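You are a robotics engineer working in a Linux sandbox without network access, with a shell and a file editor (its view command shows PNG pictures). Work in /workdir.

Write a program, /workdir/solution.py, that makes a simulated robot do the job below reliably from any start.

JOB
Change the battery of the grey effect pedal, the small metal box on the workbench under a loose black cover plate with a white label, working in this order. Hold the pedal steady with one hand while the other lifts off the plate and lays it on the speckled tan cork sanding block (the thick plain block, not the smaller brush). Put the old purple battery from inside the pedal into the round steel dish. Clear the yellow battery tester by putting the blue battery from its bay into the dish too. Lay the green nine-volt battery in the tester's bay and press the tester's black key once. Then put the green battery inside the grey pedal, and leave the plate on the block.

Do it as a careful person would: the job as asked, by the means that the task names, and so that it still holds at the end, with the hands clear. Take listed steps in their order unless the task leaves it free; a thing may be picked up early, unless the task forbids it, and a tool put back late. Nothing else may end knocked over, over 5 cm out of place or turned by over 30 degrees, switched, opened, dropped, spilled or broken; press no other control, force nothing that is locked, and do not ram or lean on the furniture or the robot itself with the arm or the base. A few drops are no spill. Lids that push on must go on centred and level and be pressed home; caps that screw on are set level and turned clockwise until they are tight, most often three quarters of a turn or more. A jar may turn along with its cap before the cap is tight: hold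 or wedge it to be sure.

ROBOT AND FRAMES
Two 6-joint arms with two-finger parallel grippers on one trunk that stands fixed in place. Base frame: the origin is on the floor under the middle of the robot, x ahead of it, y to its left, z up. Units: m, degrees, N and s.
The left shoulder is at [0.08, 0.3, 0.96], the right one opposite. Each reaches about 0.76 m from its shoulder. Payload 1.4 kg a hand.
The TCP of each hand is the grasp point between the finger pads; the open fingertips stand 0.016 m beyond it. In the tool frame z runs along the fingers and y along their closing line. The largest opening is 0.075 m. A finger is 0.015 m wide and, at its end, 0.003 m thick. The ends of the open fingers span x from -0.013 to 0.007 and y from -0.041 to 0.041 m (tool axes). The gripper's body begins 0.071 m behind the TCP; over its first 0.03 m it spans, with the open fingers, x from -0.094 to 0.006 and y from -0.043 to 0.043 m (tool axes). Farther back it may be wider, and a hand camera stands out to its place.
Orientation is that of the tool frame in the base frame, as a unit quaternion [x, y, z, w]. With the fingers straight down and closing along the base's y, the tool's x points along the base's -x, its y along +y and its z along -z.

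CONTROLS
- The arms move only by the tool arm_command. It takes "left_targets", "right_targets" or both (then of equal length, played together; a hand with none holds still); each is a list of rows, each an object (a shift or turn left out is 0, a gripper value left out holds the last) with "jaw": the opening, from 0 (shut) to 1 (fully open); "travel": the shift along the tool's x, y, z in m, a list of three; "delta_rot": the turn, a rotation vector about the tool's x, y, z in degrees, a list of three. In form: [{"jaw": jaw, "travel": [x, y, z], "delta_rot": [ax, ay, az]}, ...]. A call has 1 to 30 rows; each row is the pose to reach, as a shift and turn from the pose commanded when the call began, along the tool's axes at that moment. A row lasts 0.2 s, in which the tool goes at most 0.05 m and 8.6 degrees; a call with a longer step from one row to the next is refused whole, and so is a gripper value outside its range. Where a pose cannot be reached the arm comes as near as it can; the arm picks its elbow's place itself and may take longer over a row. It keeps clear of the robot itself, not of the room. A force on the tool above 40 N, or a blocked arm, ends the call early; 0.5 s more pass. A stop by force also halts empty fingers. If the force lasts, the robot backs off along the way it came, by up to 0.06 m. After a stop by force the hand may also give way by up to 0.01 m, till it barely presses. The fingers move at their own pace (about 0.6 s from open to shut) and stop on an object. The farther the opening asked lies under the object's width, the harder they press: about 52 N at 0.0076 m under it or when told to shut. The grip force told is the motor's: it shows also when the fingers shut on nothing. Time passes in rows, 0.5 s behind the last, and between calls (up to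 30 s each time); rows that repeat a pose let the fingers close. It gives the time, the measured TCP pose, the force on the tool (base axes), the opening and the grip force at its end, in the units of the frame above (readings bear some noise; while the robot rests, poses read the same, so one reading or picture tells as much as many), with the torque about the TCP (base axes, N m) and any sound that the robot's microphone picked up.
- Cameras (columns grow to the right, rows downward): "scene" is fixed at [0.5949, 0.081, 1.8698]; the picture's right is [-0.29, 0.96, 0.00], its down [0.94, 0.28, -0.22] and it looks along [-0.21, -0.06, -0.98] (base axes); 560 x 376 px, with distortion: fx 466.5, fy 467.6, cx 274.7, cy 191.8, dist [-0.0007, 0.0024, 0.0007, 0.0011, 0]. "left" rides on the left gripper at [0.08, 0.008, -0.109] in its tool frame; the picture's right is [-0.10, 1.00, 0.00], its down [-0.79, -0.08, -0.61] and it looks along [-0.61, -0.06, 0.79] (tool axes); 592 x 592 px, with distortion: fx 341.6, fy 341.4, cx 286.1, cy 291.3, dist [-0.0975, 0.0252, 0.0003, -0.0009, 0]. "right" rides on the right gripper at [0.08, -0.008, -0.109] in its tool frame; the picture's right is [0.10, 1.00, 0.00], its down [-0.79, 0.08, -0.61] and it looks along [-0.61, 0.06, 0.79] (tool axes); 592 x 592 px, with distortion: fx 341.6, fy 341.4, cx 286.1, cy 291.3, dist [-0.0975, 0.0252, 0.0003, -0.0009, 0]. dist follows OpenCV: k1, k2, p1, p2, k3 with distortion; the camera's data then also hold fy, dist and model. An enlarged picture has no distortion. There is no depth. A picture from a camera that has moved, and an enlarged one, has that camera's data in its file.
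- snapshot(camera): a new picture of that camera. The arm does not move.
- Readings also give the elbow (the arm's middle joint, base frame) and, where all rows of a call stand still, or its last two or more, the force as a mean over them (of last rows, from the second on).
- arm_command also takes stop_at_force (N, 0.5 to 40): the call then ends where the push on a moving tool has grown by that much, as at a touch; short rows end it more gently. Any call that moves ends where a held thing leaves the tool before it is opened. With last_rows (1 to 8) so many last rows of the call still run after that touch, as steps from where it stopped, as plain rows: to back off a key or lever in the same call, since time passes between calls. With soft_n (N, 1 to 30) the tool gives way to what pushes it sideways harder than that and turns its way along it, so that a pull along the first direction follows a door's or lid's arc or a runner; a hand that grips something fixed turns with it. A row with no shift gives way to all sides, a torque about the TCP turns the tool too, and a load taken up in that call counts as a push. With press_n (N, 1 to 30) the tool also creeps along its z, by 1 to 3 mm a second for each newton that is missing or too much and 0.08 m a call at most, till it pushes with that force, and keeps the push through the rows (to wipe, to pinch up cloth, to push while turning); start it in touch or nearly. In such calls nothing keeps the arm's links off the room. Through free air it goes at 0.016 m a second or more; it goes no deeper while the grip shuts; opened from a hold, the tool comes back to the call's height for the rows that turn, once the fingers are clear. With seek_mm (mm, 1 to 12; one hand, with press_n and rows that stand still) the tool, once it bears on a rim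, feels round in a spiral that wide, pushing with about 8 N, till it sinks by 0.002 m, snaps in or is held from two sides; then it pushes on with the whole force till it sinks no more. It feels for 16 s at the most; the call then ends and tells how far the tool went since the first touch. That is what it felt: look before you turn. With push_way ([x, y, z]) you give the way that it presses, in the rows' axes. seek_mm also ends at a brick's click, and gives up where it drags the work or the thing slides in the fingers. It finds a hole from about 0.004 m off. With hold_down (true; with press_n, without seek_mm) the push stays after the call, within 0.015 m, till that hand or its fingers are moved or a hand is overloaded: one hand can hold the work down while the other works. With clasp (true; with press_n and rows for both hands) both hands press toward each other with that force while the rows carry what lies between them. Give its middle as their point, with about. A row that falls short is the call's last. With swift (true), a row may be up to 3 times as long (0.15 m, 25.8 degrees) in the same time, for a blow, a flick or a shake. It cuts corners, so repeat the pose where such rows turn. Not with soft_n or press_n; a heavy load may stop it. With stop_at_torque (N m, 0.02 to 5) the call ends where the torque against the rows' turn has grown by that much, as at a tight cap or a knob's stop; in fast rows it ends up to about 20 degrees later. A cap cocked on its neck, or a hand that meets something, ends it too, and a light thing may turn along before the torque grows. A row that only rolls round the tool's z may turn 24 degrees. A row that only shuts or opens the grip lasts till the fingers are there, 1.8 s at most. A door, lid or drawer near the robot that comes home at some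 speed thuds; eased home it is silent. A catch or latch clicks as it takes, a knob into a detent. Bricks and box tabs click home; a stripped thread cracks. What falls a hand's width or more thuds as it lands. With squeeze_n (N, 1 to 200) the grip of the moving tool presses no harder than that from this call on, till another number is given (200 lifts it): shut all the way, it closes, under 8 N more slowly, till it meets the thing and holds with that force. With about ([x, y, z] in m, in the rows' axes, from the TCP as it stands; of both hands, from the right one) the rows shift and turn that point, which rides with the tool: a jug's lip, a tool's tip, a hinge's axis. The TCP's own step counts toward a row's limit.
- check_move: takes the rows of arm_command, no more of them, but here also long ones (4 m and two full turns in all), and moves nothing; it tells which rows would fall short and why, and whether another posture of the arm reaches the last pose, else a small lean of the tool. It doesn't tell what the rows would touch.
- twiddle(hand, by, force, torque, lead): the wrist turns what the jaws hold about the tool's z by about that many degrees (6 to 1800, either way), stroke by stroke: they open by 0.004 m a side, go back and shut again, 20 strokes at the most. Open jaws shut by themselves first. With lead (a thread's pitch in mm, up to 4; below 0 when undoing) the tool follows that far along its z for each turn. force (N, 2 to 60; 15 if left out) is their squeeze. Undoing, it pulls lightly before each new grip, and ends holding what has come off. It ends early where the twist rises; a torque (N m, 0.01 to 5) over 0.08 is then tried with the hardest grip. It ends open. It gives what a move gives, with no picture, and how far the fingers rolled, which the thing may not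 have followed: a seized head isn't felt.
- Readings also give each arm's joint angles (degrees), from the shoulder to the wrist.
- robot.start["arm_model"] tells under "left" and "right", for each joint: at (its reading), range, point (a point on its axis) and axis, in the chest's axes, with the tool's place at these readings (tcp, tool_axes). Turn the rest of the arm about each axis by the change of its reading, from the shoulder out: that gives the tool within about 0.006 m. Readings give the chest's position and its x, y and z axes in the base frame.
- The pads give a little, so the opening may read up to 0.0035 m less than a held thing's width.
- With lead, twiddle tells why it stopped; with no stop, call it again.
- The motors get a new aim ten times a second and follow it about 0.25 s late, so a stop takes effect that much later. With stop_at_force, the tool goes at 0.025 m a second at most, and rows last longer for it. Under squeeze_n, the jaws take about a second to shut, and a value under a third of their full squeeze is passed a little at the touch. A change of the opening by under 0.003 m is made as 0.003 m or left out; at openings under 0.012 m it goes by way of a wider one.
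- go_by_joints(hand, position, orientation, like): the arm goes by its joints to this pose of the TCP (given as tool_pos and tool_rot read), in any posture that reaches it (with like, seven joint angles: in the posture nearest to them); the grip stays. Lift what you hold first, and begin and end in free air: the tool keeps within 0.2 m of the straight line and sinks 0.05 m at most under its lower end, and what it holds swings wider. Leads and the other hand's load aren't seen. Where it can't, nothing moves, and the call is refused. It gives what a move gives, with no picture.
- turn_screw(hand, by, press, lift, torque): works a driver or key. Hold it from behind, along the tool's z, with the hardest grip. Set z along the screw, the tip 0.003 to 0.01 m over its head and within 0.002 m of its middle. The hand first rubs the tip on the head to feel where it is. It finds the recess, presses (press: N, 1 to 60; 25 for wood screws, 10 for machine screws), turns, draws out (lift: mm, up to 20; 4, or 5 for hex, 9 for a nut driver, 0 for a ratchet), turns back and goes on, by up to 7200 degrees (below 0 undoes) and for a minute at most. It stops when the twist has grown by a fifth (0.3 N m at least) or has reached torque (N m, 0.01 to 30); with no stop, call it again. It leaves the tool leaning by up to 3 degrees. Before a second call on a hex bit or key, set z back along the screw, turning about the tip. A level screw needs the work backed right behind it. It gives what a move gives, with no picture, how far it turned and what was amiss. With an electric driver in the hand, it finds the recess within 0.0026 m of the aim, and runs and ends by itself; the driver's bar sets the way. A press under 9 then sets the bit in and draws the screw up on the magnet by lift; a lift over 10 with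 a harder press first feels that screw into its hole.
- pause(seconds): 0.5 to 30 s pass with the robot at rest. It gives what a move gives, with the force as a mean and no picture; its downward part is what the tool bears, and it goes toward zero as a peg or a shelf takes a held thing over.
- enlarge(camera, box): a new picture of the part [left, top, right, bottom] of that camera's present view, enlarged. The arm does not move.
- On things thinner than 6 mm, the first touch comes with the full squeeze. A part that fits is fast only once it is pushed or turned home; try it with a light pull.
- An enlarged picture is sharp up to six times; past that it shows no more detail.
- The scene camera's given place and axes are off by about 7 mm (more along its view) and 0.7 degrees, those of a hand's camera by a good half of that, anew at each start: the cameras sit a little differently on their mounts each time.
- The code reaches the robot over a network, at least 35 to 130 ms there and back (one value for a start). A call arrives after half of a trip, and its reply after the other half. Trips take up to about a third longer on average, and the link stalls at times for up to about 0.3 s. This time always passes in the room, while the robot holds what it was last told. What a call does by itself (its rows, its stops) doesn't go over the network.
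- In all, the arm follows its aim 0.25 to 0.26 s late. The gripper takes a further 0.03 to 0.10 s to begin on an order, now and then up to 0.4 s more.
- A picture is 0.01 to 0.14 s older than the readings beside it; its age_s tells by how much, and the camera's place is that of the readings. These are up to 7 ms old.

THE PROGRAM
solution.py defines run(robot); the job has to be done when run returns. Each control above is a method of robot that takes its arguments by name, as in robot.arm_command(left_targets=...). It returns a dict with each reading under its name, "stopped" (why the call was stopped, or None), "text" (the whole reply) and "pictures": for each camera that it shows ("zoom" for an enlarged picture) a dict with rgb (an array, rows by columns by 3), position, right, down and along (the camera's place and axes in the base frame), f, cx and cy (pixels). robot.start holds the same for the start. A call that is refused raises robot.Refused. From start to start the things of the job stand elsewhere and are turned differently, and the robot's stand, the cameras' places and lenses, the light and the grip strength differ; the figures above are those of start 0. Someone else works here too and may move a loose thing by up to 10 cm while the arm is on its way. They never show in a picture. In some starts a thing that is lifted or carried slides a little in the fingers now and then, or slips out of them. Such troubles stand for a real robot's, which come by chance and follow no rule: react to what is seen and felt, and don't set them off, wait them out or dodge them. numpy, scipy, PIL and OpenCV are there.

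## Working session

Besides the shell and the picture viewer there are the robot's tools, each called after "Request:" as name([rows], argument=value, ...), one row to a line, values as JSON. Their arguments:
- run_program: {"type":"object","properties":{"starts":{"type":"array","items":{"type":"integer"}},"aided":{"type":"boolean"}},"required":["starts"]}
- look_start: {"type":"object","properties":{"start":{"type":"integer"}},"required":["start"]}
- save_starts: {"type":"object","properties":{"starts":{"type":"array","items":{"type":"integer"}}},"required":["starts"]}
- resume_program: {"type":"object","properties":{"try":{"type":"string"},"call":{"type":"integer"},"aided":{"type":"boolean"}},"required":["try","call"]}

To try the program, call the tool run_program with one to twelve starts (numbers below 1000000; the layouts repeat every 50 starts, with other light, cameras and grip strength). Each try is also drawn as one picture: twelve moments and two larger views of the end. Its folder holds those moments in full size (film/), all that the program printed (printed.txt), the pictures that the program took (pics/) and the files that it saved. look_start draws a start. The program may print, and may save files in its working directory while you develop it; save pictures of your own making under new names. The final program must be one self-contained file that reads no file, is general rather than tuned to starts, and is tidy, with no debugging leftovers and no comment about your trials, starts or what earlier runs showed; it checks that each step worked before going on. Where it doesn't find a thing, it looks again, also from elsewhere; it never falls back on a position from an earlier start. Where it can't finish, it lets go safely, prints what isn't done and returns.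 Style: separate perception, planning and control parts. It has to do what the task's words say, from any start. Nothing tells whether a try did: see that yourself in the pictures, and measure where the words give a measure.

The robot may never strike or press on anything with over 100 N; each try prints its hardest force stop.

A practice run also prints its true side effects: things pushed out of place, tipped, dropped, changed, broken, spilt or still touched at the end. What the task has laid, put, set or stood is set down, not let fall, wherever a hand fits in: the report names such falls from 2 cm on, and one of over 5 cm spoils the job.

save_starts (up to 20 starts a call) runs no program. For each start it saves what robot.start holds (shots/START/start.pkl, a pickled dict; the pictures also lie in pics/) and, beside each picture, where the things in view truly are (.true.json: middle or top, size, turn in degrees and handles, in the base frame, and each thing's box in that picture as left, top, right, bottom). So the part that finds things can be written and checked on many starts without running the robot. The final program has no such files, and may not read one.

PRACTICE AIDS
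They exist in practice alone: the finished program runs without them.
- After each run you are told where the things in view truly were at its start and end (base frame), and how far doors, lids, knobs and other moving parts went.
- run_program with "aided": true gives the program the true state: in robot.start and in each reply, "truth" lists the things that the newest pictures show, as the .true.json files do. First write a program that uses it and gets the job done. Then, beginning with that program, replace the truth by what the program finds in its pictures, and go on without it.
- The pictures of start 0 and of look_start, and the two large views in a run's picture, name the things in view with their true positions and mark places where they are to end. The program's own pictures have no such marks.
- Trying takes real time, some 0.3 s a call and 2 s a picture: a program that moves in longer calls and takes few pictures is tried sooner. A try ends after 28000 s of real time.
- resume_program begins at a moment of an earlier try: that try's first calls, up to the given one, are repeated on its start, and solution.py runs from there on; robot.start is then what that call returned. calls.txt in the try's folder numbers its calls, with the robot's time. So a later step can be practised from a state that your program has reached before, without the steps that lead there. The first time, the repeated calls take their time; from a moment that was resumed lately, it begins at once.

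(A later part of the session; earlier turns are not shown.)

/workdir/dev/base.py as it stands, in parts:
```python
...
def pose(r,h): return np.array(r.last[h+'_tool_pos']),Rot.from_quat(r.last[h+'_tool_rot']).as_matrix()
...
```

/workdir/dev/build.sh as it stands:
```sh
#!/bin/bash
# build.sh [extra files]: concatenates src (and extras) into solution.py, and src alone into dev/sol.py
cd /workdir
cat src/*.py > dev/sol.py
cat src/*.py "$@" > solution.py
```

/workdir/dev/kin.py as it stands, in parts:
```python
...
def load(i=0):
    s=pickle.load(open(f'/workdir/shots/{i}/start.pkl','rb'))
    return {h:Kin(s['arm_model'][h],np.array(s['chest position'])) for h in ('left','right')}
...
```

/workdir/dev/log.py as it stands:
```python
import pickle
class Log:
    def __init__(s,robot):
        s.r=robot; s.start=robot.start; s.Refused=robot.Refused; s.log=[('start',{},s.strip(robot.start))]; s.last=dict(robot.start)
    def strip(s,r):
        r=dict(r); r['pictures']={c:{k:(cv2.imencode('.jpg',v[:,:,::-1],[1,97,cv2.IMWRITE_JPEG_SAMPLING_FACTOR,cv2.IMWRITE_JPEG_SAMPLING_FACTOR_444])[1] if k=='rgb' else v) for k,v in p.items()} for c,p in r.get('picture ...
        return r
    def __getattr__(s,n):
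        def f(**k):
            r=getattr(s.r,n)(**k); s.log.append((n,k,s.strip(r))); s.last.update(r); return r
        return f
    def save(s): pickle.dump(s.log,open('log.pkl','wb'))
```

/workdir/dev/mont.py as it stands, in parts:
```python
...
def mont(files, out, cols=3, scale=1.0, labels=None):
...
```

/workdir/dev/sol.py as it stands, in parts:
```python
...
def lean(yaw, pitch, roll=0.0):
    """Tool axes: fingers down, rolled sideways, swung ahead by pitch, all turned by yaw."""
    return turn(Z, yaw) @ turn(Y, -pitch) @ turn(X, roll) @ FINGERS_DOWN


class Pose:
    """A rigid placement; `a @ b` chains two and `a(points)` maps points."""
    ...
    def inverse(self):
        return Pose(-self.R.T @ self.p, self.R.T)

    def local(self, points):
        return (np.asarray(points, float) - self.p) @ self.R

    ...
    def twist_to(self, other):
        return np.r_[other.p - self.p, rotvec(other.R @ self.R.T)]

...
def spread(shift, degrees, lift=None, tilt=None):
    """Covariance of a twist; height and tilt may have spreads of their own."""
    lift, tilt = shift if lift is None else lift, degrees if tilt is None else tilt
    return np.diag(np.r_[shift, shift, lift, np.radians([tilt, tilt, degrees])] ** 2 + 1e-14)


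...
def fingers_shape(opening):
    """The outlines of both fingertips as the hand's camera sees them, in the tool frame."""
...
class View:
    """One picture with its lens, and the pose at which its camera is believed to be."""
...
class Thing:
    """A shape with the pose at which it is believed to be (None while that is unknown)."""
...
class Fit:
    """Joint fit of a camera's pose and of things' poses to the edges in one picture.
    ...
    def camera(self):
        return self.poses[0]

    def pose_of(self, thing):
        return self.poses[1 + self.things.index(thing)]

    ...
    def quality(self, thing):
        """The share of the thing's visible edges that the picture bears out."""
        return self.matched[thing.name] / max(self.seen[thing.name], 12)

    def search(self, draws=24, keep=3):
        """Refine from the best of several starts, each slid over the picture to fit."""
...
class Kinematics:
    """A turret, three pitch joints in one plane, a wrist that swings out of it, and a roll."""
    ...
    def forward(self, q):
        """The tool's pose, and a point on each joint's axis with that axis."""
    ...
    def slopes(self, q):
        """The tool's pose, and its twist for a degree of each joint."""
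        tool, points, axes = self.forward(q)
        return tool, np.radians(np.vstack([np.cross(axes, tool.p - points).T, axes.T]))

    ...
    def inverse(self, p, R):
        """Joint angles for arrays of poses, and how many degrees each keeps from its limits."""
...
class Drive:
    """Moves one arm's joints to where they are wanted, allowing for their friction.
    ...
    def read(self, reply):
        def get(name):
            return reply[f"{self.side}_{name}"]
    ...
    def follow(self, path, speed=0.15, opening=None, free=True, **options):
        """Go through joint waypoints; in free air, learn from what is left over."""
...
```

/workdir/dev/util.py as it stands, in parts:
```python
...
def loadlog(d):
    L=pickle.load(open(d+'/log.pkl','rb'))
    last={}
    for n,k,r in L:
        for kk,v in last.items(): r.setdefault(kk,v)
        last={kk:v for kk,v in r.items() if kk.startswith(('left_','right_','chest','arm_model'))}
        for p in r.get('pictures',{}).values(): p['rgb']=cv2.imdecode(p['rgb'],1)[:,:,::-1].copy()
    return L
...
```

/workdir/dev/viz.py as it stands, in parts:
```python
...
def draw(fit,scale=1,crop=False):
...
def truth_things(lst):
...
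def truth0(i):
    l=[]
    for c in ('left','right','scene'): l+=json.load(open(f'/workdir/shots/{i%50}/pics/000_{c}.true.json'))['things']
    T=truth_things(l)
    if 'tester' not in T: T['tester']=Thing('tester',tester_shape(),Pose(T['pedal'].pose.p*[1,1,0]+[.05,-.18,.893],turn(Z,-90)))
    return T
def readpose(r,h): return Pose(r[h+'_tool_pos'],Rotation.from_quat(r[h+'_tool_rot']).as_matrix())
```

View /workdir/view/a.png

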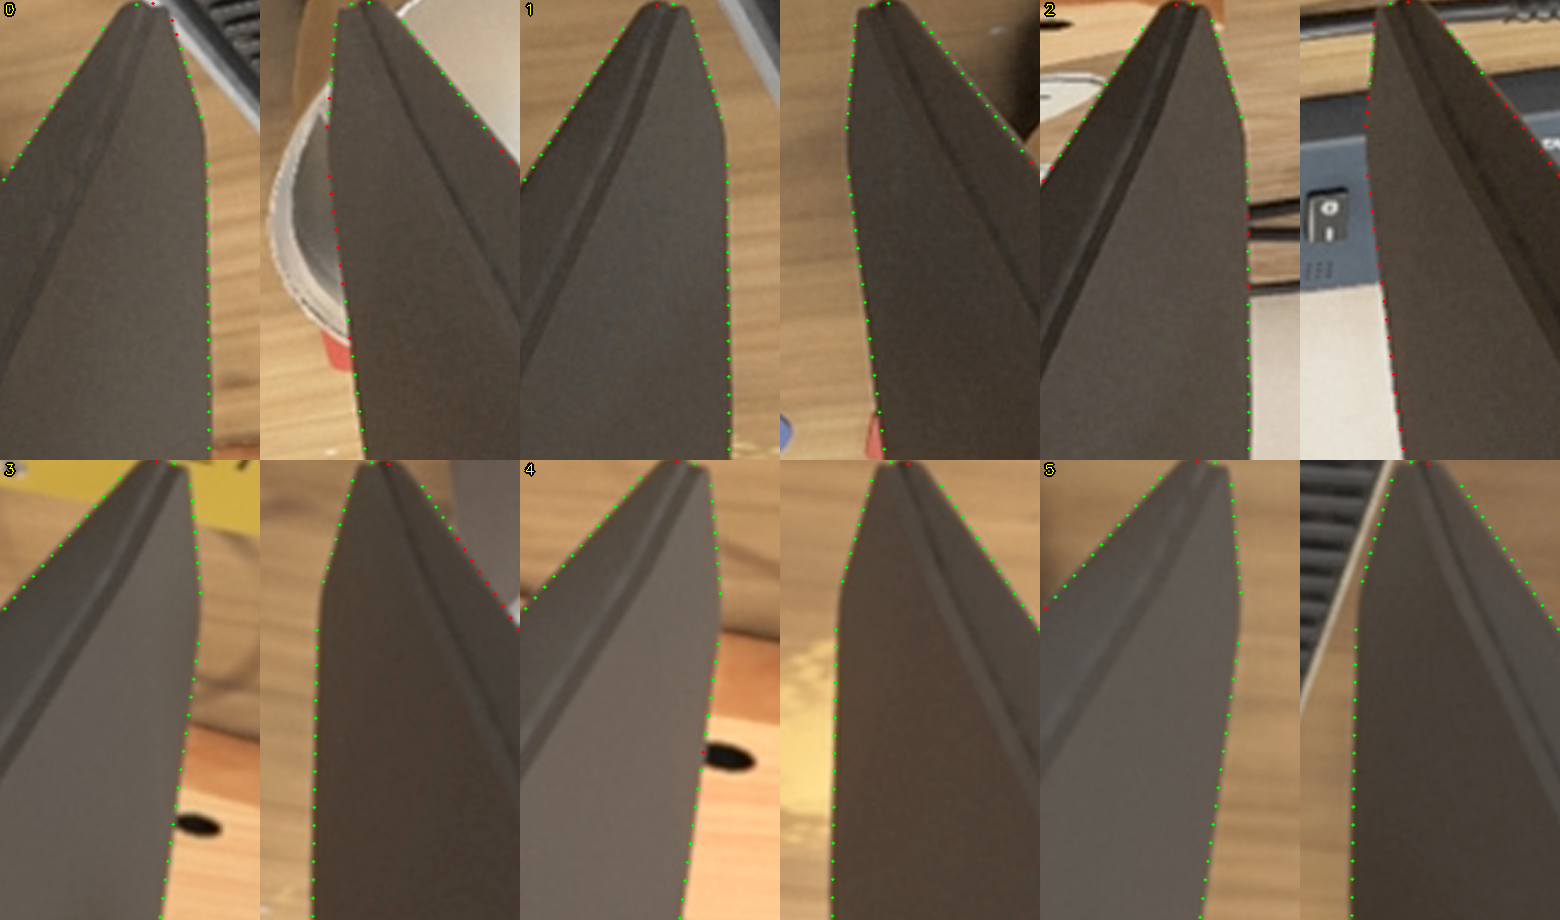

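```bash
cd /workdir; cat > dev/t7.py <<'E'
from viz import *
np.set_printoptions(suppress=True,linewidth=200,precision=2)
U=np.r_[[1e3]*3,[57.3]*3]
L=loadlog('runs/006_start4')
for n,k,r in L:
    if n in('enlarge','snapshot') and k['camera']!='scene':
        h=k['camera']; v=View(list(r['pictures'].values())[0]); T=readpose(r,h)
        v.pose=T.inverse()@v.pose
        F=Thing('f',fingers_shape(r[h+'_gripper_width']),Pose())
        f=Fit(v,spread(.004,.4),[(F,spread(0,0))]).search()
        print(n,h,r[h+'_gripper_width'],(v.pose.twist_to(f.camera)*U),round(f.quality(F),2), f.camera.local([0,0,0.01])*1e3)
out={}
for d in ('008_start0','008_start5','008_start13'):
    L=loadlog('runs/'+d); TT=truth_things(L[0][2]['truth']); TT={**truth0(int(d[9:])),**TT}
    s=L[0][2]; chest=Pose(s['chest position'],np.array(s['chest axes']).T)
    for h in('left','right'):
        K=Kinematics(s['arm_model'][h],chest)
        best=(0,None)
        for n,k,r in L:
            if n=='enlarge' and k['camera']==h:
                v=View(r['pictures']['zoom']); v.pose=readpose(r,h).inverse()@v.pose
                F=Thing('f',fingers_shape(.075),Pose()); f=Fit(v,spread(.004,.4),[(F,spread(0,0))]).search()
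                if f.quality(F)>best[0]: best=(f.quality(F),f.camera)
        mount=best[1]; corr=Pose(); rows=[]
        for n,k,r in L:
            if n=='snapshot' and k['camera']==h:
                T=readpose(r,h); v=View(r['pictures'][h]); v.pose=T@corr@mount
                cv2.fillPoly(m:=np.zeros((592,592),np.uint8),[np.int32([(0,592),(0,430),(190,235),(222,245),(225,430),(365,430),(360,230),(390,225),(592,430),(592,592)])],1); v.covered=m>0
                S=[(TT[x],spread(.0003,.2,0.0002,0)) for x in('pedal','plate','tester','green','blue')]
                f=Fit(v,spread(.01,3) if not rows else spread(.005,1),S,[TT['block'],TT['dish']]).search()
                true=f.camera@mount.inverse(); 
                q=np.array(r[h+'_joint angles'])[K.joints]; q=K.inverse(T.p[None],T.R[None])[0][0]; qt=K.inverse(true.p[None],true.R[None])[0][0]
                sd=np.sqrt(np.diag(np.linalg.inv(f.information)))[:6]*U
                print(d,h,q.round(0),T.twist_to(true)*U,'dq',qt-q,'m',int(sum(f.matched.values())),int(sum(f.seen.values())),sd[:3].max().round(1))
                if sum(f.matched.values())>.55*sum(f.seen.values()): corr=T.inverse()@true; rows.append((q,T,true,f.camera,np.linalg.inv(f.information)[:6,:6]))
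        out[d,h]=(K,rows)
pickle.dump(out,open('dev/d008.pkl','wb'))
E
python3 dev/t7.py
```

```text
enlarge left 0.075 [-0.19  2.29  0.67  0.06  0.06 -0.06] 0.42 [ -2.45  -9.23 143.49]
enlarge left 0.038 [  4.57   5.71 -10.1    0.19   0.25   0.57] 0.52 [ -4.23 -11.22 155.31]
enlarge left 0.0 [ 5.07  4.14  3.17 -0.26  0.13  0.07] 0.16 [ -4.59  -2.99 144.44]
008_start0 left [32. 28. 57. 76. 97. 21.] [ 0.01  3.64  0.12  2.2   0.65 -2.  ] dq [ 0.16  1.52 -2.52  2.42  0.91 -2.23] m 388 443 1.0
008_start0 left [ 35.  47.  32.  77. 107.  31.] [-0.26  4.63 -2.81  2.95  0.95 -2.  ] dq [ 0.09  3.53 -6.23  4.41  0.96 -2.61] m 545 629 0.5
008_start0 left [ 36.  35.  59.  65. 105.  34.] [-0.15  4.92 -1.5   2.69  0.87 -1.95] dq [ 0.03  1.52 -2.34  2.48  0.9  -2.44] m 461 532 0.5
008_start0 left [ 37.  33.  63.  64. 105.  35.] [-0.49  4.62 -0.78  2.78  0.81 -2.  ] dq [ 0.13  1.49 -2.41  2.62  1.01 -2.42] m 455 517 0.6
008_start0 left [33. 40. 47. 68. 87. -6.] [ 0.17  2.22 -2.34  2.25 -0.31 -2.23] dq [ 0.37  1.06 -1.51  1.54  1.11 -2.54] m 491 574 0.5
008_start0 left [ 41.  48.  34.  82. 127.  65.] [-0.85  4.03 -1.77  2.98  1.43 -1.7 ] dq [ 0.06  2.61 -4.42  3.36  0.87 -2.42] m 351 415 0.6
008_start0 left [ 22.  53.  30.  70.  53. -49.] [-0.41  0.2  -4.71  1.4  -0.83 -1.42] dq [ 0.35  0.72 -0.81  1.09  0.95 -2.1 ] m 537 624 0.5
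008_start0 left [ 22.  47.  41.  64.  52. -48.] [ 1.42  2.61 -3.66  1.41 -0.79 -1.16] dq [ 0.03  1.07 -1.66  1.72  0.89 -2.2 ] m 544 638 0.5
008_start0 left [ 28.  48.  37.  62.  80. -15.] [ 1.59  3.47 -3.75  2.31 -0.35 -1.69] dq [ 0.1   1.77 -2.87  2.29  1.   -2.57] m 428 498 0.6
008_start0 left [ 28.  39.  48.  83.  62. -69.] [ 2.    1.75 -2.12  1.   -0.34 -1.8 ] dq [ 0.02  1.48 -2.26  1.98  0.74 -2.18] m 564 628 0.6
008_start0 left [ 40.  23.  82.  38. 117.  30.] [ 0.14  4.71 -3.32  3.55  0.62 -1.61] dq [ 0.07  0.96 -1.01  1.44  0.93 -2.96] m 508 629 0.5
008_start0 right [24. 35. 49. 77. 95. 14.] [-0.6   1.36  3.41  1.91 -1.12 -0.47] dq [-0.3  -2.29  3.18 -2.65 -1.15  0.61] m 468 557 0.8
008_start0 right [19. 46. 37. 68. 99. 17.] [-1.72  1.88  2.96  2.35 -1.05  0.29] dq [-0.39 -3.58  6.16 -4.29 -1.97  0.34] m 327 358 1.0
008_start0 right [20. 51. 34. 73. 98. 19.] [-0.95 -1.32  2.49  2.18 -1.09 -0.17] dq [-0.68 -4.26  7.56 -5.03 -1.75  0.21] m 336 373 0.9
008_start0 right [21. 46. 42. 70. 98. 19.] [-0.94  0.46  3.04  2.41 -1.04  0.17] dq [-0.59 -3.24  5.36 -3.91 -2.05  0.04] m 358 408 0.7
008_start0 right [ 13.  54.  29.  80.  55. -61.] [-3.47  0.26  2.33  2.44 -1.13 -0.41] dq [-0.54 -6.41 12.28 -7.92 -2.07  0.68] m 434 520 0.5
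008_start5 left [ 47.  35.  46.  80. 103.  36.] [-0.44  7.32 -6.35  2.42  1.29 -0.14] dq [-0.35  1.25 -0.88  2.12  0.52 -0.69] m 406 467 0.8
008_start5 left [ 50.  47.  32.  72. 120.  43.] [ 2.51  8.97 -9.62  2.82  1.53 -0.14] dq [-0.72  2.18 -2.44  2.81  0.2  -1.21] m 461 532 0.5
008_start5 left [ 50.  49.  35.  79. 109.  47.] [-0.14  8.37 -7.49  2.78  1.42 -0.08] dq [-0.38  2.32 -2.89  3.39  0.57 -0.69] m 428 503 0.5
008_start5 left [ 50.  45.  41.  77. 109.  48.] [ 0.33  8.77 -7.43  2.84  1.61 -0.07] dq [-0.51  2.28 -2.7   3.39  0.42 -0.75] m 398 464 0.5
008_start5 left [46. 46. 36. 71. 93.  5.] [-0.43  7.98 -8.66  2.29  1.39 -0.31] dq [-0.44  1.26 -0.89  2.19  0.21 -0.93] m 466 540 0.5
008_start5 left [ 58.  56.  34.  87. 149.  79.] [ 4.42 11.31 -8.92  1.37  1.7   0.27] dq [-1.33 -1.82  5.16 -2.94 -0.76 -1.95] m 185 265 0.5
008_start5 left [ 35.  49.  35.  61.  60. -36.] [  2.11  -0.21 -15.42   0.62   2.55  -0.97] dq [-0.5   5.46 -7.4   4.81 -1.59 -0.81] m 437 599 0.5
008_start5 left [ 35.  47.  41.  58.  61. -36.] [ 1.38  8.7  -6.97  1.34  2.29 -0.09] dq [-0.99  2.87 -4.62  4.84 -0.76 -0.91] m 568 656 0.5
008_start5 left [40. 50. 34. 60. 87. -4.] [  0.23   8.4  -10.51   2.16   1.92  -0.28] dq [-0.65  2.56 -3.52  3.87 -0.19 -1.  ] m 401 450 0.5
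008_start5 left [ 43.  46.  35.  84.  69. -54.] [ 0.55  9.22 -6.05  1.84  2.36 -0.01] dq [-0.98  3.2  -4.8   4.94 -0.48 -0.97] m 501 553 0.6
008_start5 left [ 54.  36.  62.  52. 125.  44.] [  0.38   9.94 -11.88   3.03   0.83   0.06] dq [-0.4   0.48  1.35  0.49  0.83 -1.05] m 389 552 0.5
008_start5 right [13. 13. 82. 66. 91.  3.] [ 0.62  1.43  5.38 -0.95 -2.1  -2.  ] dq [ 0.97 -1.35  0.72 -1.11  2.32  2.32] m 443 540 0.7
008_start5 right [ 8. 22. 76. 52. 94.  7.] [-1.49  2.58  4.11 -0.23 -1.68 -1.65] dq [ 0.78 -1.7   1.96 -1.73  1.66  1.85] m 268 303 1.0
008_start5 right [10. 29. 71. 58. 94.  9.] [ 0.06  0.07  4.37 -0.36 -1.95 -1.65] dq [ 0.38 -1.83  2.11 -2.03  1.42  1.6 ] m 310 350 0.9
008_start5 right [10. 26. 76. 57. 94.  9.] [-0.05 -0.17  4.98 -0.35 -1.87 -1.46] dq [ 0.34 -1.73  1.73 -1.67  1.3   1.41] m 329 374 0.9
008_start5 right [  7.  38.  54.  81.  66. -72.] [-2.43  0.38  1.22 -0.62 -1.6  -1.43] dq [ 0.44 -3.21  5.   -4.06  1.07  1.88] m 394 469 0.7
008_start5 right [ 21.  42.  59.  87. 133.  61.] [ 4.4   4.39  1.53 -1.9  -3.59 -1.52] dq [ 1.19  0.65 -0.75  0.56  2.7   4.37] m 149 174 0.8
008_start5 right [ 20.  26.  75.  44.  71. -24.] [-2.7   5.81  3.66 -0.71 -1.78 -1.91] dq [ 1.62 -1.82  2.36 -2.58  3.15  2.14] m 216 254 1.0
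008_start5 right [ 20.  23.  78.  43.  72. -24.] [-1.62  3.85  4.14 -0.71 -1.92 -2.12] dq [ 1.42 -1.83  2.22 -2.54  3.21  2.1 ] m 239 279 1.1
008_start5 right [31. 22. 76. 47. 96.  9.] [-1.61  7.11  5.3  -0.31 -1.84 -2.06] dq [ 1.74 -0.49  0.07 -0.68  3.2   2.41] m 262 301 0.9
008_start5 right [ 21.  39.  46.  75.  55. -58.] [-2.27  4.89  0.05 -1.28 -0.97 -1.12] dq [ 1.3  -1.67  2.64 -2.58  2.3   2.08] m 255 277 0.9
008_start5 right [31. 31. 60. 80. 95. 30.] [ 0.71  5.48  2.9  -0.91 -2.62 -1.89] dq [ 1.45 -0.91  0.69 -1.22  2.66  2.96] m 500 616 0.6
008_start13 left [ 42.   8.  84.  71. 100.  30.] [-4.93 -9.28  1.68 -2.01 -1.94 -1.35] dq [ 1.64 -2.08  2.41 -3.05 -0.07  0.34] m 447 517 0.8
008_start13 left [ 43.  21.  71.  65. 110.  39.] [-6.08 -9.74  1.43 -1.5  -1.55 -1.58] dq [ 1.51 -1.86  2.8  -3.12 -0.02 -0.07] m 558 632 0.5
008_start13 left [ 45.  17.  86.  60. 108.  43.] [-6.1  -8.78  1.43 -1.53 -1.47 -1.3 ] dq [ 1.54 -1.62  2.16 -2.59  0.07  0.24] m 484 546 0.6
008_start13 left [ 46.  15.  88.  60. 108.  44.] [-7.   -9.87  1.41 -1.53 -1.38 -1.52] dq [ 1.77 -1.48  1.91 -2.42  0.06  0.26] m 471 531 0.5
008_start13 left [41. 17. 81. 57. 91.  1.] [-5.05 -9.6   1.97 -1.88 -2.39 -1.84] dq [ 1.51 -2.31  3.36 -4.09  0.02 -0.38] m 520 599 0.5
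008_start13 left [ 46.  29.  63.  80. 119.  74.] [-2.83 -9.2  -1.4  -1.41 -0.35 -0.92] dq [ 0.86 -0.41  0.93 -1.77 -0.71  0.05] m 356 454 0.8
008_start13 left [ 31.  33.  59.  68.  68. -45.] [-2.92 -7.73  3.6  -2.23 -2.9  -1.37] dq [ 0.83 -3.55  5.6  -5.55 -0.55 -0.39] m 587 658 0.5
008_start13 left [ 32.  30.  63.  66.  68. -44.] [-1.98 -6.33  3.39 -2.26 -2.95 -1.13] dq [ 0.64 -3.43  5.37 -5.51 -0.49 -0.35] m 577 657 0.5
008_start13 left [34. 21. 79. 45. 84. -9.] [-3.54 -5.74  4.69 -1.43 -2.89 -1.68] dq [ 0.87 -2.7   3.89 -4.28 -0.11 -0.92] m 466 536 0.5
008_start13 left [ 43.  24.  70.  80.  82. -56.] [ -2.85 -10.69  -0.95  -2.95  -1.43  -1.07] dq [ 0.95 -2.07  3.18 -4.19 -1.13  0.02] m 500 580 0.6
008_start13 left [ 50.   9. 100.  39. 123.  40.] [-2.96 -8.75  2.82 -1.07 -0.38 -2.32] dq [ 0.73 -0.54  0.41 -1.64 -1.2  -1.31] m 459 627 0.5
008_start13 right [31. 12. 83. 68. 97. 20.] [ 1.97 -4.08  1.14 -1.35  0.36  3.26] dq [-0.37  0.72 -1.21  1.03 -0.19 -3.78] m 425 499 0.7
008_start13 right [ 25.  19.  80.  53. 102.  21.] [-0.11 -2.43 -1.88 -1.48  0.74  3.61] dq [-0.25  0.45 -0.36  0.4  -0.87 -3.97] m 312 346 1.0
008_start13 right [25. 24. 78. 58. 99. 23.] [ 0.14 -5.25 -1.29 -1.07  0.72  3.44] dq [-0.56  0.29 -0.23  0.42 -0.75 -4.04] m 318 358 0.9
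008_start13 right [26. 22. 81. 57. 99. 24.] [ 0.76 -4.87 -0.56 -0.99  0.67  3.63] dq [-0.58  0.34 -0.43  0.45 -0.85 -4.22] m 326 377 0.9
008_start13 right [ 21.  28.  69.  69.  69. -56.] [ 1.27 -0.85 -0.87  0.23 -0.45  3.09] dq [-0.33  0.46 -0.5   0.84 -0.89 -3.55] m 391 461 0.6
008_start13 right [28. 39. 55. 88. 95.  6.] [ 3.33 -3.39  1.01  0.45  0.58  3.11] dq [-0.49  0.58 -1.18  0.58 -0.52 -3.64] m 295 329 0.8
008_start13 right [ 35.  25.  76.  41.  80. -12.] [ 0.81 -1.09 -4.44 -2.21 -1.38  2.48] dq [ 0.38  0.4   0.1   0.15  0.78 -3.29] m 271 310 0.8
008_start13 right [ 35.  23.  79.  39.  81. -11.] [ 2.16 -2.91 -4.14 -2.12 -1.38  2.14] dq [ 0.09  0.36  0.13  0.12  0.69 -3.22] m 281 321 0.8
008_start13 right [ 46.  28.  66.  53. 104.  22.] [ 1.58 -4.07 -3.86 -2.51 -1.01  2.54] dq [ 0.08 -0.11  1.07 -0.77  0.76 -3.52] m 360 407 0.5
008_start13 right [ 35.  36.  53.  63.  61. -43.] [ 1.86  0.25 -3.11 -0.96 -0.89  2.75] dq [ 0.06  1.76 -2.64  2.37 -0.1  -3.43] m 292 317 0.9
008_start13 right [ 47.  35.  53.  82. 100.  46.] [ 1.81 -4.23 -1.51 -1.8  -0.1   2.89] dq [-0.01  0.8  -0.97  0.85  0.82 -3.13] m 490 576 0.6
```

```bash
cd /workdir; cat > dev/t8.py <<'E'
from viz import *
np.set_printoptions(suppress=True,linewidth=200,precision=2)
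U=np.r_[[1e3]*3,[57.3]*3]
D=pickle.load(open('dev/d008.pkl','rb'))
def sk(v): return np.array([[0,-v[2],v[1]],[v[2],0,-v[0]],[-v[1],v[0],0]])
def feats(K,q,T,p):
    _,J=K.slopes(q)
    tool=np.zeros((6,6)); tool[:3,:3]=T.R; tool[3:,3:]=T.R
    return np.hstack([J*p['j'],np.diag(np.r_[[p['ws']*1e-3]*3,[np.radians(p['wr'])]*3]),tool*np.r_[[p['ts']*1e-3]*3,[np.radians(p['tr'])]*3]])
def kern(K,a,b,p):
    k=feats(K,a[0],a[1],p)@feats(K,b[0],b[1],p).T
    w=np.exp(-0.5*np.sum((a[0]-b[0])**2)/p['L']**2)
    k+=w*(K.slopes(a[0])[1]*p['gj'])@(K.slopes(b[0])[1]*p['gj']).T+w*np.diag(np.r_[[p['gs']*1e-3]*3,[np.radians(p['gr'])]*3])**2
    return k
def ev(p,show=False):
    E=[];ll=0
    for key,(K,rows) in D.items():
        n=len(rows); y=np.concatenate([r[1].twist_to(r[2]) for r in rows])
        G=np.block([[kern(K,a,b,p) for b in rows] for a in rows])
        for i,r in enumerate(rows):
            A=np.eye(6); A[:3,3:]=-sk(r[2].p-r[3].p); J=K.slopes(r[0])[1]*p['nj']
            G[6*i:6*i+6,6*i:6*i+6]+=A@r[4]@A.T*p['m']**2+np.diag(np.r_[[p['ns']*1e-3]*3,[np.radians(p['nr'])]*3])**2+J@J.T
        ll+=0.5*y@np.linalg.solve(G,y)+0.5*np.linalg.slogdet(G)[1]
        for i in range(1,n):
            pr=G[6*i:6*i+6,:6*i]@np.linalg.solve(G[:6*i,:6*i],y[:6*i]); E.append((y[6*i:6*i+6]-pr)*U)
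            if show: print(key,E[-1],(y[6*i:6*i+6]-y[6*i-6:6*i])*U)
    return ll,np.sqrt(np.mean(np.square(E),0))
p=dict(j=np.ones(6)*.8,ws=3,wr=1.5,ts=1,tr=1,L=50,gj=np.ones(6)*.2,gs=1,gr=.3,nj=np.ones(6)*.05,m=1,ns=.4,nr=.1)
from scipy.optimize import minimize
keys=list(p); 
def un(x):
    o={};i=0
    for k in keys:
        n=np.size(p[k]); o[k]=np.exp(x[i:i+n]) if n>1 else np.exp(x[i]); i+=n
    return o
x0=np.log(np.concatenate([np.atleast_1d(p[k]) for k in keys]))
import functools
for key,(K,rows) in D.items():
    c={r[0].tobytes():K.slopes(r[0]) for r in rows}; K.slopes=lambda q,c=c:c[q.tobytes()]
print(ev(p))
r=minimize(lambda x:ev(un(x))[0]+0.2*np.sum((x-x0)**2),x0,method='L-BFGS-B',options=dict(maxiter=25))
print({k:np.round(v,2) for k,v in un(r.x).items()}); print(ev(un(r.x)))
E
time python3 dev/t8.py
```

```text
(np.float64(-1770.7790127973794), array([1.43, 2.42, 1.89, 0.58, 0.44, 0.34]))
{'j': array([0.25, 0.66, 0.94, 1.24, 1.19, 1.9 ]), 'ws': np.float64(4.7), 'wr': np.float64(0.74), 'ts': np.float64(0.33), 'tr': np.float64(0.27), 'L': np.float64(219.12), 'gj': array([0.08, 0.07, 0.12, 0.54, 0.18, 0.2 ]), 'gs': np.float64(0.61), 'gr': np.float64(0.19), 'nj': array([0.11, 0.05, 0.02, 0.05, 0.03, 0.02]), 'm': np.float64(2.36), 'ns': np.float64(0.58), 'nr': np.float64(0.03)}
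(np.float64(-1865.8631716426735), array([1.48, 1.84, 1.55, 0.47, 0.37, 0.32]))
real	0m40.267s
user	0m42.573s
sys	0m0.076s
```

```bash
cd /workdir; cat > dev/t9.py <<'E'
from viz import *
import matplotlib
E
python3 -c "import matplotlib; print(matplotlib.__version__)"; cat > dev/t9.py <<'E'
from viz import *
np.set_printoptions(suppress=True,linewidth=200,precision=2)
def series(d,h):
    L=loadlog('runs/'+d); s=L[0][2]; chest=Pose(s['chest position'],np.array(s['chest axes']).T); K=Kinematics(s['arm_model'][h],chest)
    ik=lambda T:K.inverse(T.p[None],T.R[None])[0][0]
    cmd=readpose(s,h); qc0=ik(cmd); q0=qc0; out=[]
    for n,k,r in L[1:]:
        if n=='arm_command' and h+'_targets' in k:
            row=k[h+'_targets'][-1]
            cmd=cmd@Pose(row.get('travel',[0,0,0]),Rotation.from_rotvec(row.get('delta_rot',[0,0,0]),degrees=True).as_matrix())
            if r['stopped'] or any('out of reach' in x for x in r): break
            T=readpose(r,h); qc=ik(cmd); q=ik(T)
            _,pts,ax=K.forward(q); tau=np.cross(ax,T.p-pts)@r[h+'_contact_force']+ax@r[h+'_wrist_torque']
            out.append((q,q-q0,qc-qc0,qc-q,-tau,len(k[h+'_targets']))); qc0=qc;q0=q
    return out
if __name__=='__main__':
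    for q,dq,dc,lag,tau,n in series(sys.argv[1],sys.argv[2])[:46]:
        print(n,' | '.join(f'{dq[j]:6.2f} {lag[j]:5.2f} {tau[j]:4.1f}' for j in range(6)))
E
python3 dev/t9.py 008_start0 left
```

```text
5  -0.13 -0.31 -0.0 | -11.15 -0.24 -0.6 | -19.83 -0.79 -0.9 |  29.49  0.31 -0.0 |  -0.23 -0.50 -0.1 |   0.33  0.16  0.0
4  10.25  0.04  0.2 |   3.86  0.43 -0.6 | -17.79 -0.41 -1.3 |  -3.87 -0.35 -0.8 |   3.20  0.08 -0.1 |   9.89  0.03  0.1
7  21.92  0.08 -0.2 |  27.56  0.49  0.5 | -23.32 -0.24  0.8 |  -3.46 -0.28  0.5 |   3.80  0.32  0.1 |  11.06  0.25  0.0
1  -0.09  0.16 -0.0 |   0.29  0.17  1.0 |   0.02  0.74  1.2 |   0.73 -0.25  0.6 |   0.01  0.47  0.0 |   0.22  0.11 -0.0
4   2.89  0.09 -0.2 |  18.71  0.32  0.9 | -27.05 -0.12  1.9 |   0.80  0.25  2.1 |   9.68  0.12  0.0 |  10.08  0.25 -0.1
1  -0.03  0.12 -0.3 |  -0.10 -0.83  1.4 |   1.15 -0.30  2.4 |   0.35 -0.03  2.4 |  -0.09 -0.30 -0.0 |   0.09  0.15 -0.2
4   1.23  0.13  0.2 | -11.15 -1.49  1.2 |  26.35  1.47  2.5 | -11.56 -1.22  2.1 |  -2.18 -0.39 -0.2 |   2.42  0.09 -0.2
1   0.11  0.07 -0.0 |  -0.84 -1.02  0.9 |   1.53  0.49  1.6 |  -0.95 -0.47  1.3 |   0.03 -0.49 -0.0 |  -0.17 -0.17 -0.1
2  -0.16 -0.09 -0.2 |  -0.65 -0.88  1.3 |   4.16  0.47  3.1 |  -3.54 -0.47  2.6 |  -0.26 -0.30  0.0 |   0.12  0.15 -0.2
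1   0.03  0.23  0.4 |  -0.02  0.36 -1.6 |   0.05 -0.54 -3.3 |   0.25  0.13 -2.6 |  -0.05  0.21 -0.0 |  -0.04  0.22  0.2
1   0.11  0.14  0.0 |  -0.10  0.58 -0.3 |  -0.11 -0.57 -0.8 |  -0.70  0.08 -0.8 |  -0.03  0.30  0.0 |   0.00  0.25  0.1
1  -0.24 -0.20 -0.0 |   0.52  0.84 -0.4 |  -0.75 -0.83 -1.3 |   0.85  0.55 -1.2 |   0.05  0.25  0.0 |  -0.05 -0.35  0.1
1  -0.14 -0.10  0.1 |   0.02  1.07 -0.6 |   0.30 -1.36 -1.4 |  -0.30  0.89 -1.2 |   0.04  0.23 -0.0 |  -0.14 -0.25  0.1
1   0.27 -0.01  0.2 |   0.36  0.86 -1.7 |  -0.62 -0.99 -2.7 |   0.38  0.60 -1.9 |  -0.03  0.26  0.1 |  -0.06 -0.15  0.2
1  -0.62 -0.12 -0.6 |  -0.26 -0.45  1.1 |   0.87 -0.26  2.3 |  -0.65  0.18  1.8 |  -0.32  0.02  0.1 |  -0.21 -0.26 -0.2
1   0.27 -0.03  0.1 |  -0.13 -0.55  0.9 |   0.07 -0.20  2.8 |  -0.07  0.22  2.5 |   0.26  0.26 -0.0 |  -0.15 -0.14 -0.2
1  -0.22 -0.21 -0.3 |  -0.17 -0.44 -0.4 |  -0.28 -0.84  0.4 |   0.53  0.42  0.7 |  -0.08 -0.11  0.1 |   0.16  0.18 -0.1
1   0.51  0.16  0.5 |   0.06 -0.59 -1.1 |  -0.57 -0.44 -1.5 |   0.68  0.08 -1.0 |   0.25  0.22 -0.1 |   0.36  0.29  0.2
1  -0.02  0.27  0.1 |   0.03 -0.69  1.2 |  -0.03  0.71  2.8 |  -0.29 -0.62  2.3 |  -0.22  0.51 -0.1 |  -0.01  0.40 -0.2
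1   0.10  0.21 -0.1 |   0.13 -0.87  0.5 |   0.22  0.69  1.6 |  -0.00 -0.62  1.4 |   0.06  0.50  0.1 |   0.02  0.47 -0.1
1   0.07  0.14  0.1 |  -0.14 -0.99  1.1 |   1.83  0.74  2.5 |  -1.48 -0.84  2.0 |   0.10  0.46 -0.0 |   0.31  0.25 -0.1
1   0.07  0.04 -0.2 |  -0.28 -0.85  0.8 |   0.55  0.27  2.1 |  -0.42 -0.52  1.8 |   0.23  0.29  0.1 |  -0.11 -0.13 -0.1
1  -0.16 -0.06  0.2 |  -0.18 -0.70 -1.2 |  -0.14 -0.57 -1.0 |   0.06  0.18 -0.3 |  -0.16 -0.02 -0.0 |  -0.05 -0.17  0.0
3   0.92  0.10  0.2 |  -1.30 -0.87 -0.7 |  -2.15 -0.64 -0.4 |   3.57  0.51  0.0 |   0.19  0.39 -0.0 |   0.66  0.28  0.1
1  -0.12 -0.13 -0.1 |  -0.08 -0.85 -0.3 |  -0.18 -0.54  0.3 |   0.35  0.38  0.6 |   0.32  0.12  0.0 |  -0.05  0.39 -0.0
1   0.04 -0.14  0.5 |  -0.05  0.34  0.1 |  -0.04 -0.55  0.5 |   0.16  0.30  0.5 |  -0.54  0.13 -0.1 |   0.26  0.18 -0.0
7  -4.09 -0.20 -0.1 |   6.35  0.85 -1.3 | -15.02 -0.79 -2.8 |   3.60  0.65 -2.6 | -17.12 -0.40  0.0 | -40.65 -0.49 -0.1
1  -0.09 -0.15 -0.4 |   0.69  0.44 -1.5 |  -0.61 -0.22 -2.8 |   0.55  0.20 -2.6 |  -0.46 -0.16  0.1 |  -0.23 -0.51 -0.1
12   7.81  0.12  1.2 |   7.45  0.62 -0.3 | -10.97 -0.33 -1.1 |  12.80  0.15 -1.3 |  40.07  0.53 -0.2 |  71.48  0.19  0.3
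1  -0.05  0.16  0.0 |   0.74  0.01  0.3 |  -1.48  1.07  0.0 |   0.75 -0.63 -0.2 |  -0.01  0.75  0.0 |   0.07  0.26  0.1
19 -19.15 -0.28  0.1 |   4.79 -0.26  0.9 |  -5.07  1.51  1.0 | -12.93 -0.79  0.8 | -74.21 -0.48  0.0 | -113.76 -0.31  0.0
1   0.01 -0.34 -0.0 |   0.36 -2.03  0.8 |   0.26  2.67  1.3 |   0.56 -1.45  1.4 |  -0.03 -0.79  0.0 |  -0.06 -0.28  0.2
2   0.00 -0.39  1.4 |  -4.68 -0.48  1.5 |  12.10 -0.58  3.0 |  -8.01  0.40  3.0 |  -0.32 -0.81 -0.5 |  -0.03 -0.27  0.5
1  -0.14 -0.30 -0.6 |   0.44  0.72 -0.5 |  -1.67 -0.34 -0.9 |   1.57  0.14 -0.8 |  -0.24 -0.67  0.1 |  -0.10 -0.21 -0.2
1   0.10 -0.06 -1.4 |   1.39 -0.39 -1.9 |  -2.28  1.52 -3.0 |   0.11 -0.91 -2.7 |  -0.13 -0.51  0.2 |  -0.10 -0.07 -0.4
1  -0.27 -0.26 -1.6 |   0.02  0.54 -1.2 |  -0.25 -0.34 -2.0 |   0.54  0.34 -1.9 |  -0.28 -0.25  0.3 |  -0.13  0.06 -0.4
1   0.17 -0.08 -0.3 |   0.38  0.54 -0.8 |  -0.85 -0.08 -1.1 |   0.35  0.25 -1.0 |   0.08  0.02  0.0 |   0.19  0.12 -0.1
1  -0.16 -0.26 -1.8 |   0.23  0.34 -1.6 |   1.44 -0.59 -2.9 |  -0.84  0.24 -2.7 |  -0.01  0.19  0.5 |   0.05  0.09 -0.4
2  -0.30 -0.24 -0.1 |  -0.20 -1.03 -1.3 |  -1.37  0.09 -0.9 |   1.35 -0.03 -0.4 |   0.14  0.08 -0.2 |  -0.52 -0.16 -0.0
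1  -0.02 -0.19  1.7 |  -0.59 -0.60  1.2 |   1.89 -0.57  2.2 |  -1.52  0.37  2.1 |  -0.15 -0.25 -0.4 |   0.10  0.16  0.4
1   0.11 -0.01  1.1 |   0.24  0.44  1.6 |  -1.05 -0.96  2.4 |   1.05  0.56  2.1 |   0.04  0.19 -0.1 |  -0.17 -0.10  0.3
1   0.28  0.14  1.9 |  -0.66 -0.63  1.5 |   0.46  0.07  3.1 |  -0.50 -0.12  3.2 |   0.13  0.28 -0.5 |   0.77  0.07  0.5
1  -0.01  0.22  1.3 |   0.08 -0.72  0.7 |   0.08  0.15  1.4 |   0.08 -0.30  1.4 |  -0.03  0.34 -0.3 |  -0.36 -0.07  0.2
1   0.05  0.23  0.7 |  -0.19 -0.53  0.2 |   0.37 -0.21  0.3 |  -0.28 -0.09  0.4 |   0.17  0.20 -0.2 |   0.22  0.25  0.1
1   0.19  0.12  0.7 |  -0.19 -1.18 -0.0 |   2.11  0.86  0.7 |  -1.59 -0.90  0.9 |   0.14  0.15 -0.2 |  -0.06  0.34  0.2
1  -0.18 -0.05  1.2 |  -0.56 -0.95  0.9 |   1.09  0.29  1.9 |  -1.10 -0.20  1.9 |  -0.10 -0.24 -0.4 |   0.42 -0.05  0.4Traceback (most recent call last):
  File "<string>", line 1, in <module>
    import matplotlib; print(matplotlib.__version__)
    ^^^^^^^^^^^^^^^^^
ModuleNotFoundError: No module named 'matplotlib'
```

```bash
cd /workdir; cat > dev/e6.py <<'E'
def run(robot):
    r=Log(robot); np.set_printoptions(suppress=True,precision=2,linewidth=200)
    try:
        h='left'; D=Drive(r,h); K=D.model
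        def ik(T): return K.inverse(T.p[None],T.R[None])
        def st(tag):
            print(tag,np.array(r.last[h+'_tool_pos'])*1e3,np.array(r.last[h+'_joint angles'])[K.joints],np.array(r.last[h+'_contact_force']), r.last['clock'])
        for p,yaw,pitch in(([0.28,0.3,1.02],0,4),([.35,.25,1.08],0,20),([.49,.03,1.02],0,30),([.45,.036,.98],0,25),([.54,.03,1.0],-40,46),([.54,.03,.985],-40,46)):
            D.follow([ik(Pose(p,lean(yaw,pitch)))[0][0]]); st(f'move {p}')
            if p[0]<.4: continue
            r.pause(seconds=1.0); st(' pause')
            for i in range(3):
                D.read(r.arm_command(left_targets=[{'travel':[0,0,0]}]*(1 if i<2 else 6))); st(' still')
        for k in range(10):
            R=Rotation.from_quat(r.last['left_tool_rot']).as_matrix()
            D.read(r.arm_command(left_targets=[{'travel':(R.T@[0,0.001*(1 if k<5 else -1),0]).tolist()}])); st(' y1')
    finally: r.save()
E
dev/build.sh dev/log.py dev/e6.py
```

```text
(no output)
```

Request:
run_program(starts=[0], aided=true)

```text
start 0: the program ran to its end; ended at 37 s after 32 calls; force stops 0; side effects: none; picture: runs/009_start0/film.png
truly, at the start (base frame, m): grey effect pedal middle [0.52, 0.03, 0.904], turned 0.0 degrees; pedal base plate middle [0.495, 0.036, 0.929], turned 0.0 degrees; sanding block middle [0.441, 0.136, 0.895], turned -158.0 degrees; old nine-volt battery middle [0.548, 0.029, 0.904], turned -90.0 degrees; steel parts dish middle [0.6, 0.2, 0.901], turned -90.0 degrees; blue nine-volt battery middle [0.552, -0.125, 0.902], turned -90.0 degrees; green nine-volt battery middle [0.449, -0.07, 0.888], turned 104.0 degrees; tester bay top [0.552, -0.123, 0.894], turned -90.0 degrees; battery test key middle [0.552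, -0.185, 0.909], slid to -0.0 (shut 0.0, open 0.002); battery tester middle [0.57, -0.15, 0.893], turned -90.0 degrees; grey pedal jack middle [0.496, -0.009, 0.902], turned to 0.0 degrees (shut 0.0, open 8.0); top bench drawer middle [0.585, -0.57, 0.76], slid to 0.0 (shut 0.0, open 0.36); pot holding block middle [0.725, 0.355, 0.895], turned -90.0 degrees; volume pot middle [0.725, 0.37, 0.903], turned -90.0 degrees; desoldering wick middle [0.741, 0.214, 0.884], turned -20.0 degrees; red plectrum middle [0.714, 0.145, 0.881], turned -60.0 degrees
truly, at the end (base frame, m): grey effect pedal middle [0.52, 0.03, 0.904], turned 0.0 degrees; pedal base plate middle [0.495, 0.036, 0.929], turned 0.0 degrees; sanding block middle [0.441, 0.136, 0.895], turned -158.0 degrees; old nine-volt battery middle [0.548, 0.029, 0.904], turned -90.0 degrees; steel parts dish middle [0.6, 0.2, 0.901], turned -90.0 degrees; blue nine-volt battery middle [0.552, -0.125, 0.902], turned -90.0 degrees; green nine-volt battery middle [0.449, -0.07, 0.888], turned 104.0 degrees; tester bay top [0.552, -0.123, 0.894], turned -90.0 degrees; battery test key middle [0.552, -0.185, 0.909], slid to -0.0 (shut 0.0, open 0.002); grey pedal jack middle [0.496, -0.009, 0.902], turned to 0.0 degrees (shut 0.0, open 8.0); blue plectrum middle [0.71, 0.109, 0.881], turned 10.0 degrees; battery tester middle [0.57, -0.15, 0.893], turned -90.0 degrees; red plectrum middle [0.714, 0.145, 0.881], turned -60.0 degrees; wire offcut middle [0.782, 0.09, 0.882], turned -50.0 degrees; desoldering wick middle [0.741, 0.214, 0.884], turned -20.0 degrees; guitar lead plug middle [0.815, 0.206, 0.887], turned 1.0 degrees
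truly, parts that move: battery test key slides from 0 (shut) to 2 (open) mm: -0 at the start, -0 to -0 on the way, -0 at the end; grey pedal jack turns from 0 (shut) to 8 (open) degrees: 0 at the start, 0 to 0 on the way, 0 at the end; top bench drawer slides from 0 (shut) to 360 (open) mm: 0 at the start, 0 to 0 on the way, 0 at the end
019.9] [ 35.2  46.8  30.8  76.5 106.6  31.2] [ 5.6 -4.8  3.5] 5.3
 pause [ 490.7   27.1 1019.4] [ 35.2  46.8  30.9  76.6 106.5  31.2] [-3.5  3.3 -3.6] 6.9
 still [ 490.7   27.1 1019.5] [ 35.2  46.8  30.9  76.6 106.5  31.2] [-5.2  4.6 -2. ] 7.6
 still [ 490.7   27.1 1019.5] [ 35.2  46.8  30.9  76.6 106.5  31.2] [-3.8  3.4 -2.7] 8.4
 still [ 490.7   27.1 1019.5] [ 35.2  46.8  30.8  76.6 106.5  31.2] [-3.4  3.8 -2.7] 10.1
move [0.45, 0.036, 0.98] [450.9  38.  977.2] [ 36.2  35.2  59.4  65.1 104.8  33.3] [ 3.2 -2.   1.1] 11.5
 pause [450.2  37.  977.3] [ 36.2  35.2  59.4  65.1 104.7  33.3] [ 4.7 -3.6  1.6] 13.1
 still [450.2  37.  977.3] [ 36.2  35.2  59.4  65.1 104.7  33.3] [ 4.4 -3.9  1.3] 13.8
 still [450.2  37.  977.3] [ 36.2  35.2  59.4  65.1 104.7  33.3] [ 3.7 -3.4  1.8] 14.6
 still [450.1  37.  977.3] [ 36.2  35.2  59.4  65.1 104.7  33.3] [ 3.6 -2.8  1.1] 16.3
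move [0.54, 0.03, 1.0] [540.3  30.6 999.6] [27.3 32.1 68.  34.9 81.3 -8.5] [ 8.  -5.1  1.7] 18.6
 pause [540.3  30.7 999.4] [27.3 32.1 68.  34.9 81.3 -8.5] [ 4.9 -3.4  0.6] 20.1
 still [540.3  30.7 999.4] [27.3 32.1 68.  34.9 81.3 -8.5] [ 4.9 -2.7  1.4] 20.9
 still [540.3  30.8 999.4] [27.3 32.1 68.  34.9 81.3 -8.5] [ 5.5 -1.8  1.2] 21.6
 still [540.2  30.8 999.4] [27.3 32.1 68.  34.9 81.3 -8.5] [ 5.2 -3.6  0.4] 23.4
move [0.54, 0.03, 0.985] [539.8  30.6 986.1] [27.3 31.6 72.1 31.1 81.  -8.8] [ 7.1 -3.2  1.1] 24.1
 pause [539.8  30.6 986. ] [27.3 31.6 72.1 31.1 81.1 -8.8] [ 2.5 -2.3 -0.5] 25.7
 still [539.8  30.6 986. ] [27.3 31.6 72.1 31.1 81.1 -8.8] [ 2.8 -1.6  0.6] 26.4
 still [539.8  30.7 986. ] [27.3 31.6 72.1 31.1 81.1 -8.8] [ 2.2 -0.9  0.4] 27.2
 still [539.9  30.7 986. ] [27.3 31.6 72.1 31.1 81.  -8.8] [ 1.6 -0.6  0.6] 28.9
 y1 [540.   31.1 986.2] [27.2 31.6 72.1 31.1 81.  -8.9] [ 4.  -2.6  1.8] 29.9
 y1 [539.8  31.4 986. ] [27.2 31.6 72.1 31.1 81.  -8.9] [ 3.8 -2.2  0.5] 30.7
 y1 [540.1  32.6 985.2] [27.1 31.5 72.3 31.1 80.8 -9. ] [ 4.9 -3.7  2.4] 31.4
 y1 [540.   33.7 984.6] [26.9 31.5 72.4 31.1 80.8 -9. ] [ 6.2 -2.9  1.3] 32.2
 y1 [540.2  34.8 984.6] [26.8 31.4 72.6 31.  80.7 -9.1] [ 5.3 -3.6  1.5] 33.0
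 y1 [540.2  34.7 984.4] [26.8 31.4 72.6 31.  80.7 -9.1] [ 2.  -1.7  0.4] 33.7
 y1 [540.1  34.4 984.5] [26.9 31.4 72.6 31.  80.7 -9.1] [ 0.6 -0.8 -1.2] 34.5
 y1 [539.9  34.  984.7] [26.9 31.4 72.6 31.  80.7 -9.1] [ 0.5 -1.  -0.9] 35.3
 y1 [539.7  33.7 984.6] [27.  31.4 72.5 31.  80.7 -9.1] [ 0.7  0.  -0.6] 36.0
 y1 [539.3  32.8 984.6] [27.1 31.4 72.5 31.  80.7 -9.1] [-2.4  2.  -2.2] 36.8
```

```bash
cd /workdir; cat > dev/t10.py <<'E'
from viz import *
np.set_printoptions(suppress=True,linewidth=200,precision=2)
U=np.r_[[1e3]*3,[57.3]*3]
D=pickle.load(open('dev/d008.pkl','rb')); ims=[]
for d in ('008_start0','008_start5','008_start13'):
    L=loadlog('runs/'+d); TT=truth_things(L[0][2]['truth']); TT={**truth0(int(d[9:])),**TT}
    K,rows=D[d,'left']; snaps=[r for n,k,r in L if n=='snapshot' and k['camera']=='left']
    for i in (0,1,2):
        v=View(snaps[i]['pictures']['left']); v.pose=rows[i][3]
        cv2.fillPoly(m:=np.zeros((592,592),np.uint8),[np.int32([(0,592),(0,430),(190,235),(222,245),(225,430),(365,430),(360,230),(390,225),(592,430),(592,592)])],1); v.covered=m>0
        S=[(TT[x],spread(.003,2,0.0002,0)) for x in('block','dish')]
        f=Fit(v,spread(.0003,.05),S,[TT['pedal'],TT['plate']]).search()
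        print(d,i,[(x,(TT[x].pose.twist_to(f.pose_of(TT[x]))*U)[[0,1,5]],round(f.quality(TT[x]),2)) for x in('block','dish')])
        if i!=1: ims.append(draw(f,2)[:700,484:])
mont(ims,'view/a.png',3,0.75)
E
python3 dev/t10.py
```

```text
008_start0 0 [('block', array([-2.43,  0.01, -0.05]), np.float64(0.87)), ('dish', array([-4.26,  0.96,  0.04]), np.float64(0.59))]
008_start0 1 [('block', array([-1.09, -1.45,  0.13]), np.float64(0.81)), ('dish', array([-3.81, -1.28,  0.06]), np.float64(0.47))]
008_start0 2 [('block', array([-2.11, -0.73, -0.57]), np.float64(0.8)), ('dish', array([-4.18, -0.25,  0.02]), np.float64(0.57))]
008_start5 0 [('block', array([-1.65, -0.06, -0.44]), np.float64(0.86)), ('dish', array([-2.79,  0.34,  0.03]), np.float64(0.54))]
008_start5 1 [('block', array([-2.03, -1.4 , -0.5 ]), np.float64(0.91)), ('dish', array([-2.96, -3.54, -0.  ]), np.float64(0.6))]
008_start5 2 [('block', array([-1.43, -0.79, -0.78]), np.float64(0.81)), ('dish', array([-2.74,  0.2 ,  0.03]), np.float64(0.52))]
008_start13 0 [('block', array([-1.15, -1.08, -0.28]), np.float64(0.86)), ('dish', array([-3.68,  0.22,  0.01]), np.float64(0.56))]
008_start13 1 [('block', array([-0.56,  0.02, -0.24]), np.float64(0.81)), ('dish', array([-1.91, -2.78, -0.02]), np.float64(0.55))]
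008_start13 2 [('block', array([-1.06, -1.86, -0.58]), np.float64(0.9)), ('dish', array([-3.09, -0.11,  0.04]), np.float64(0.42))]
```

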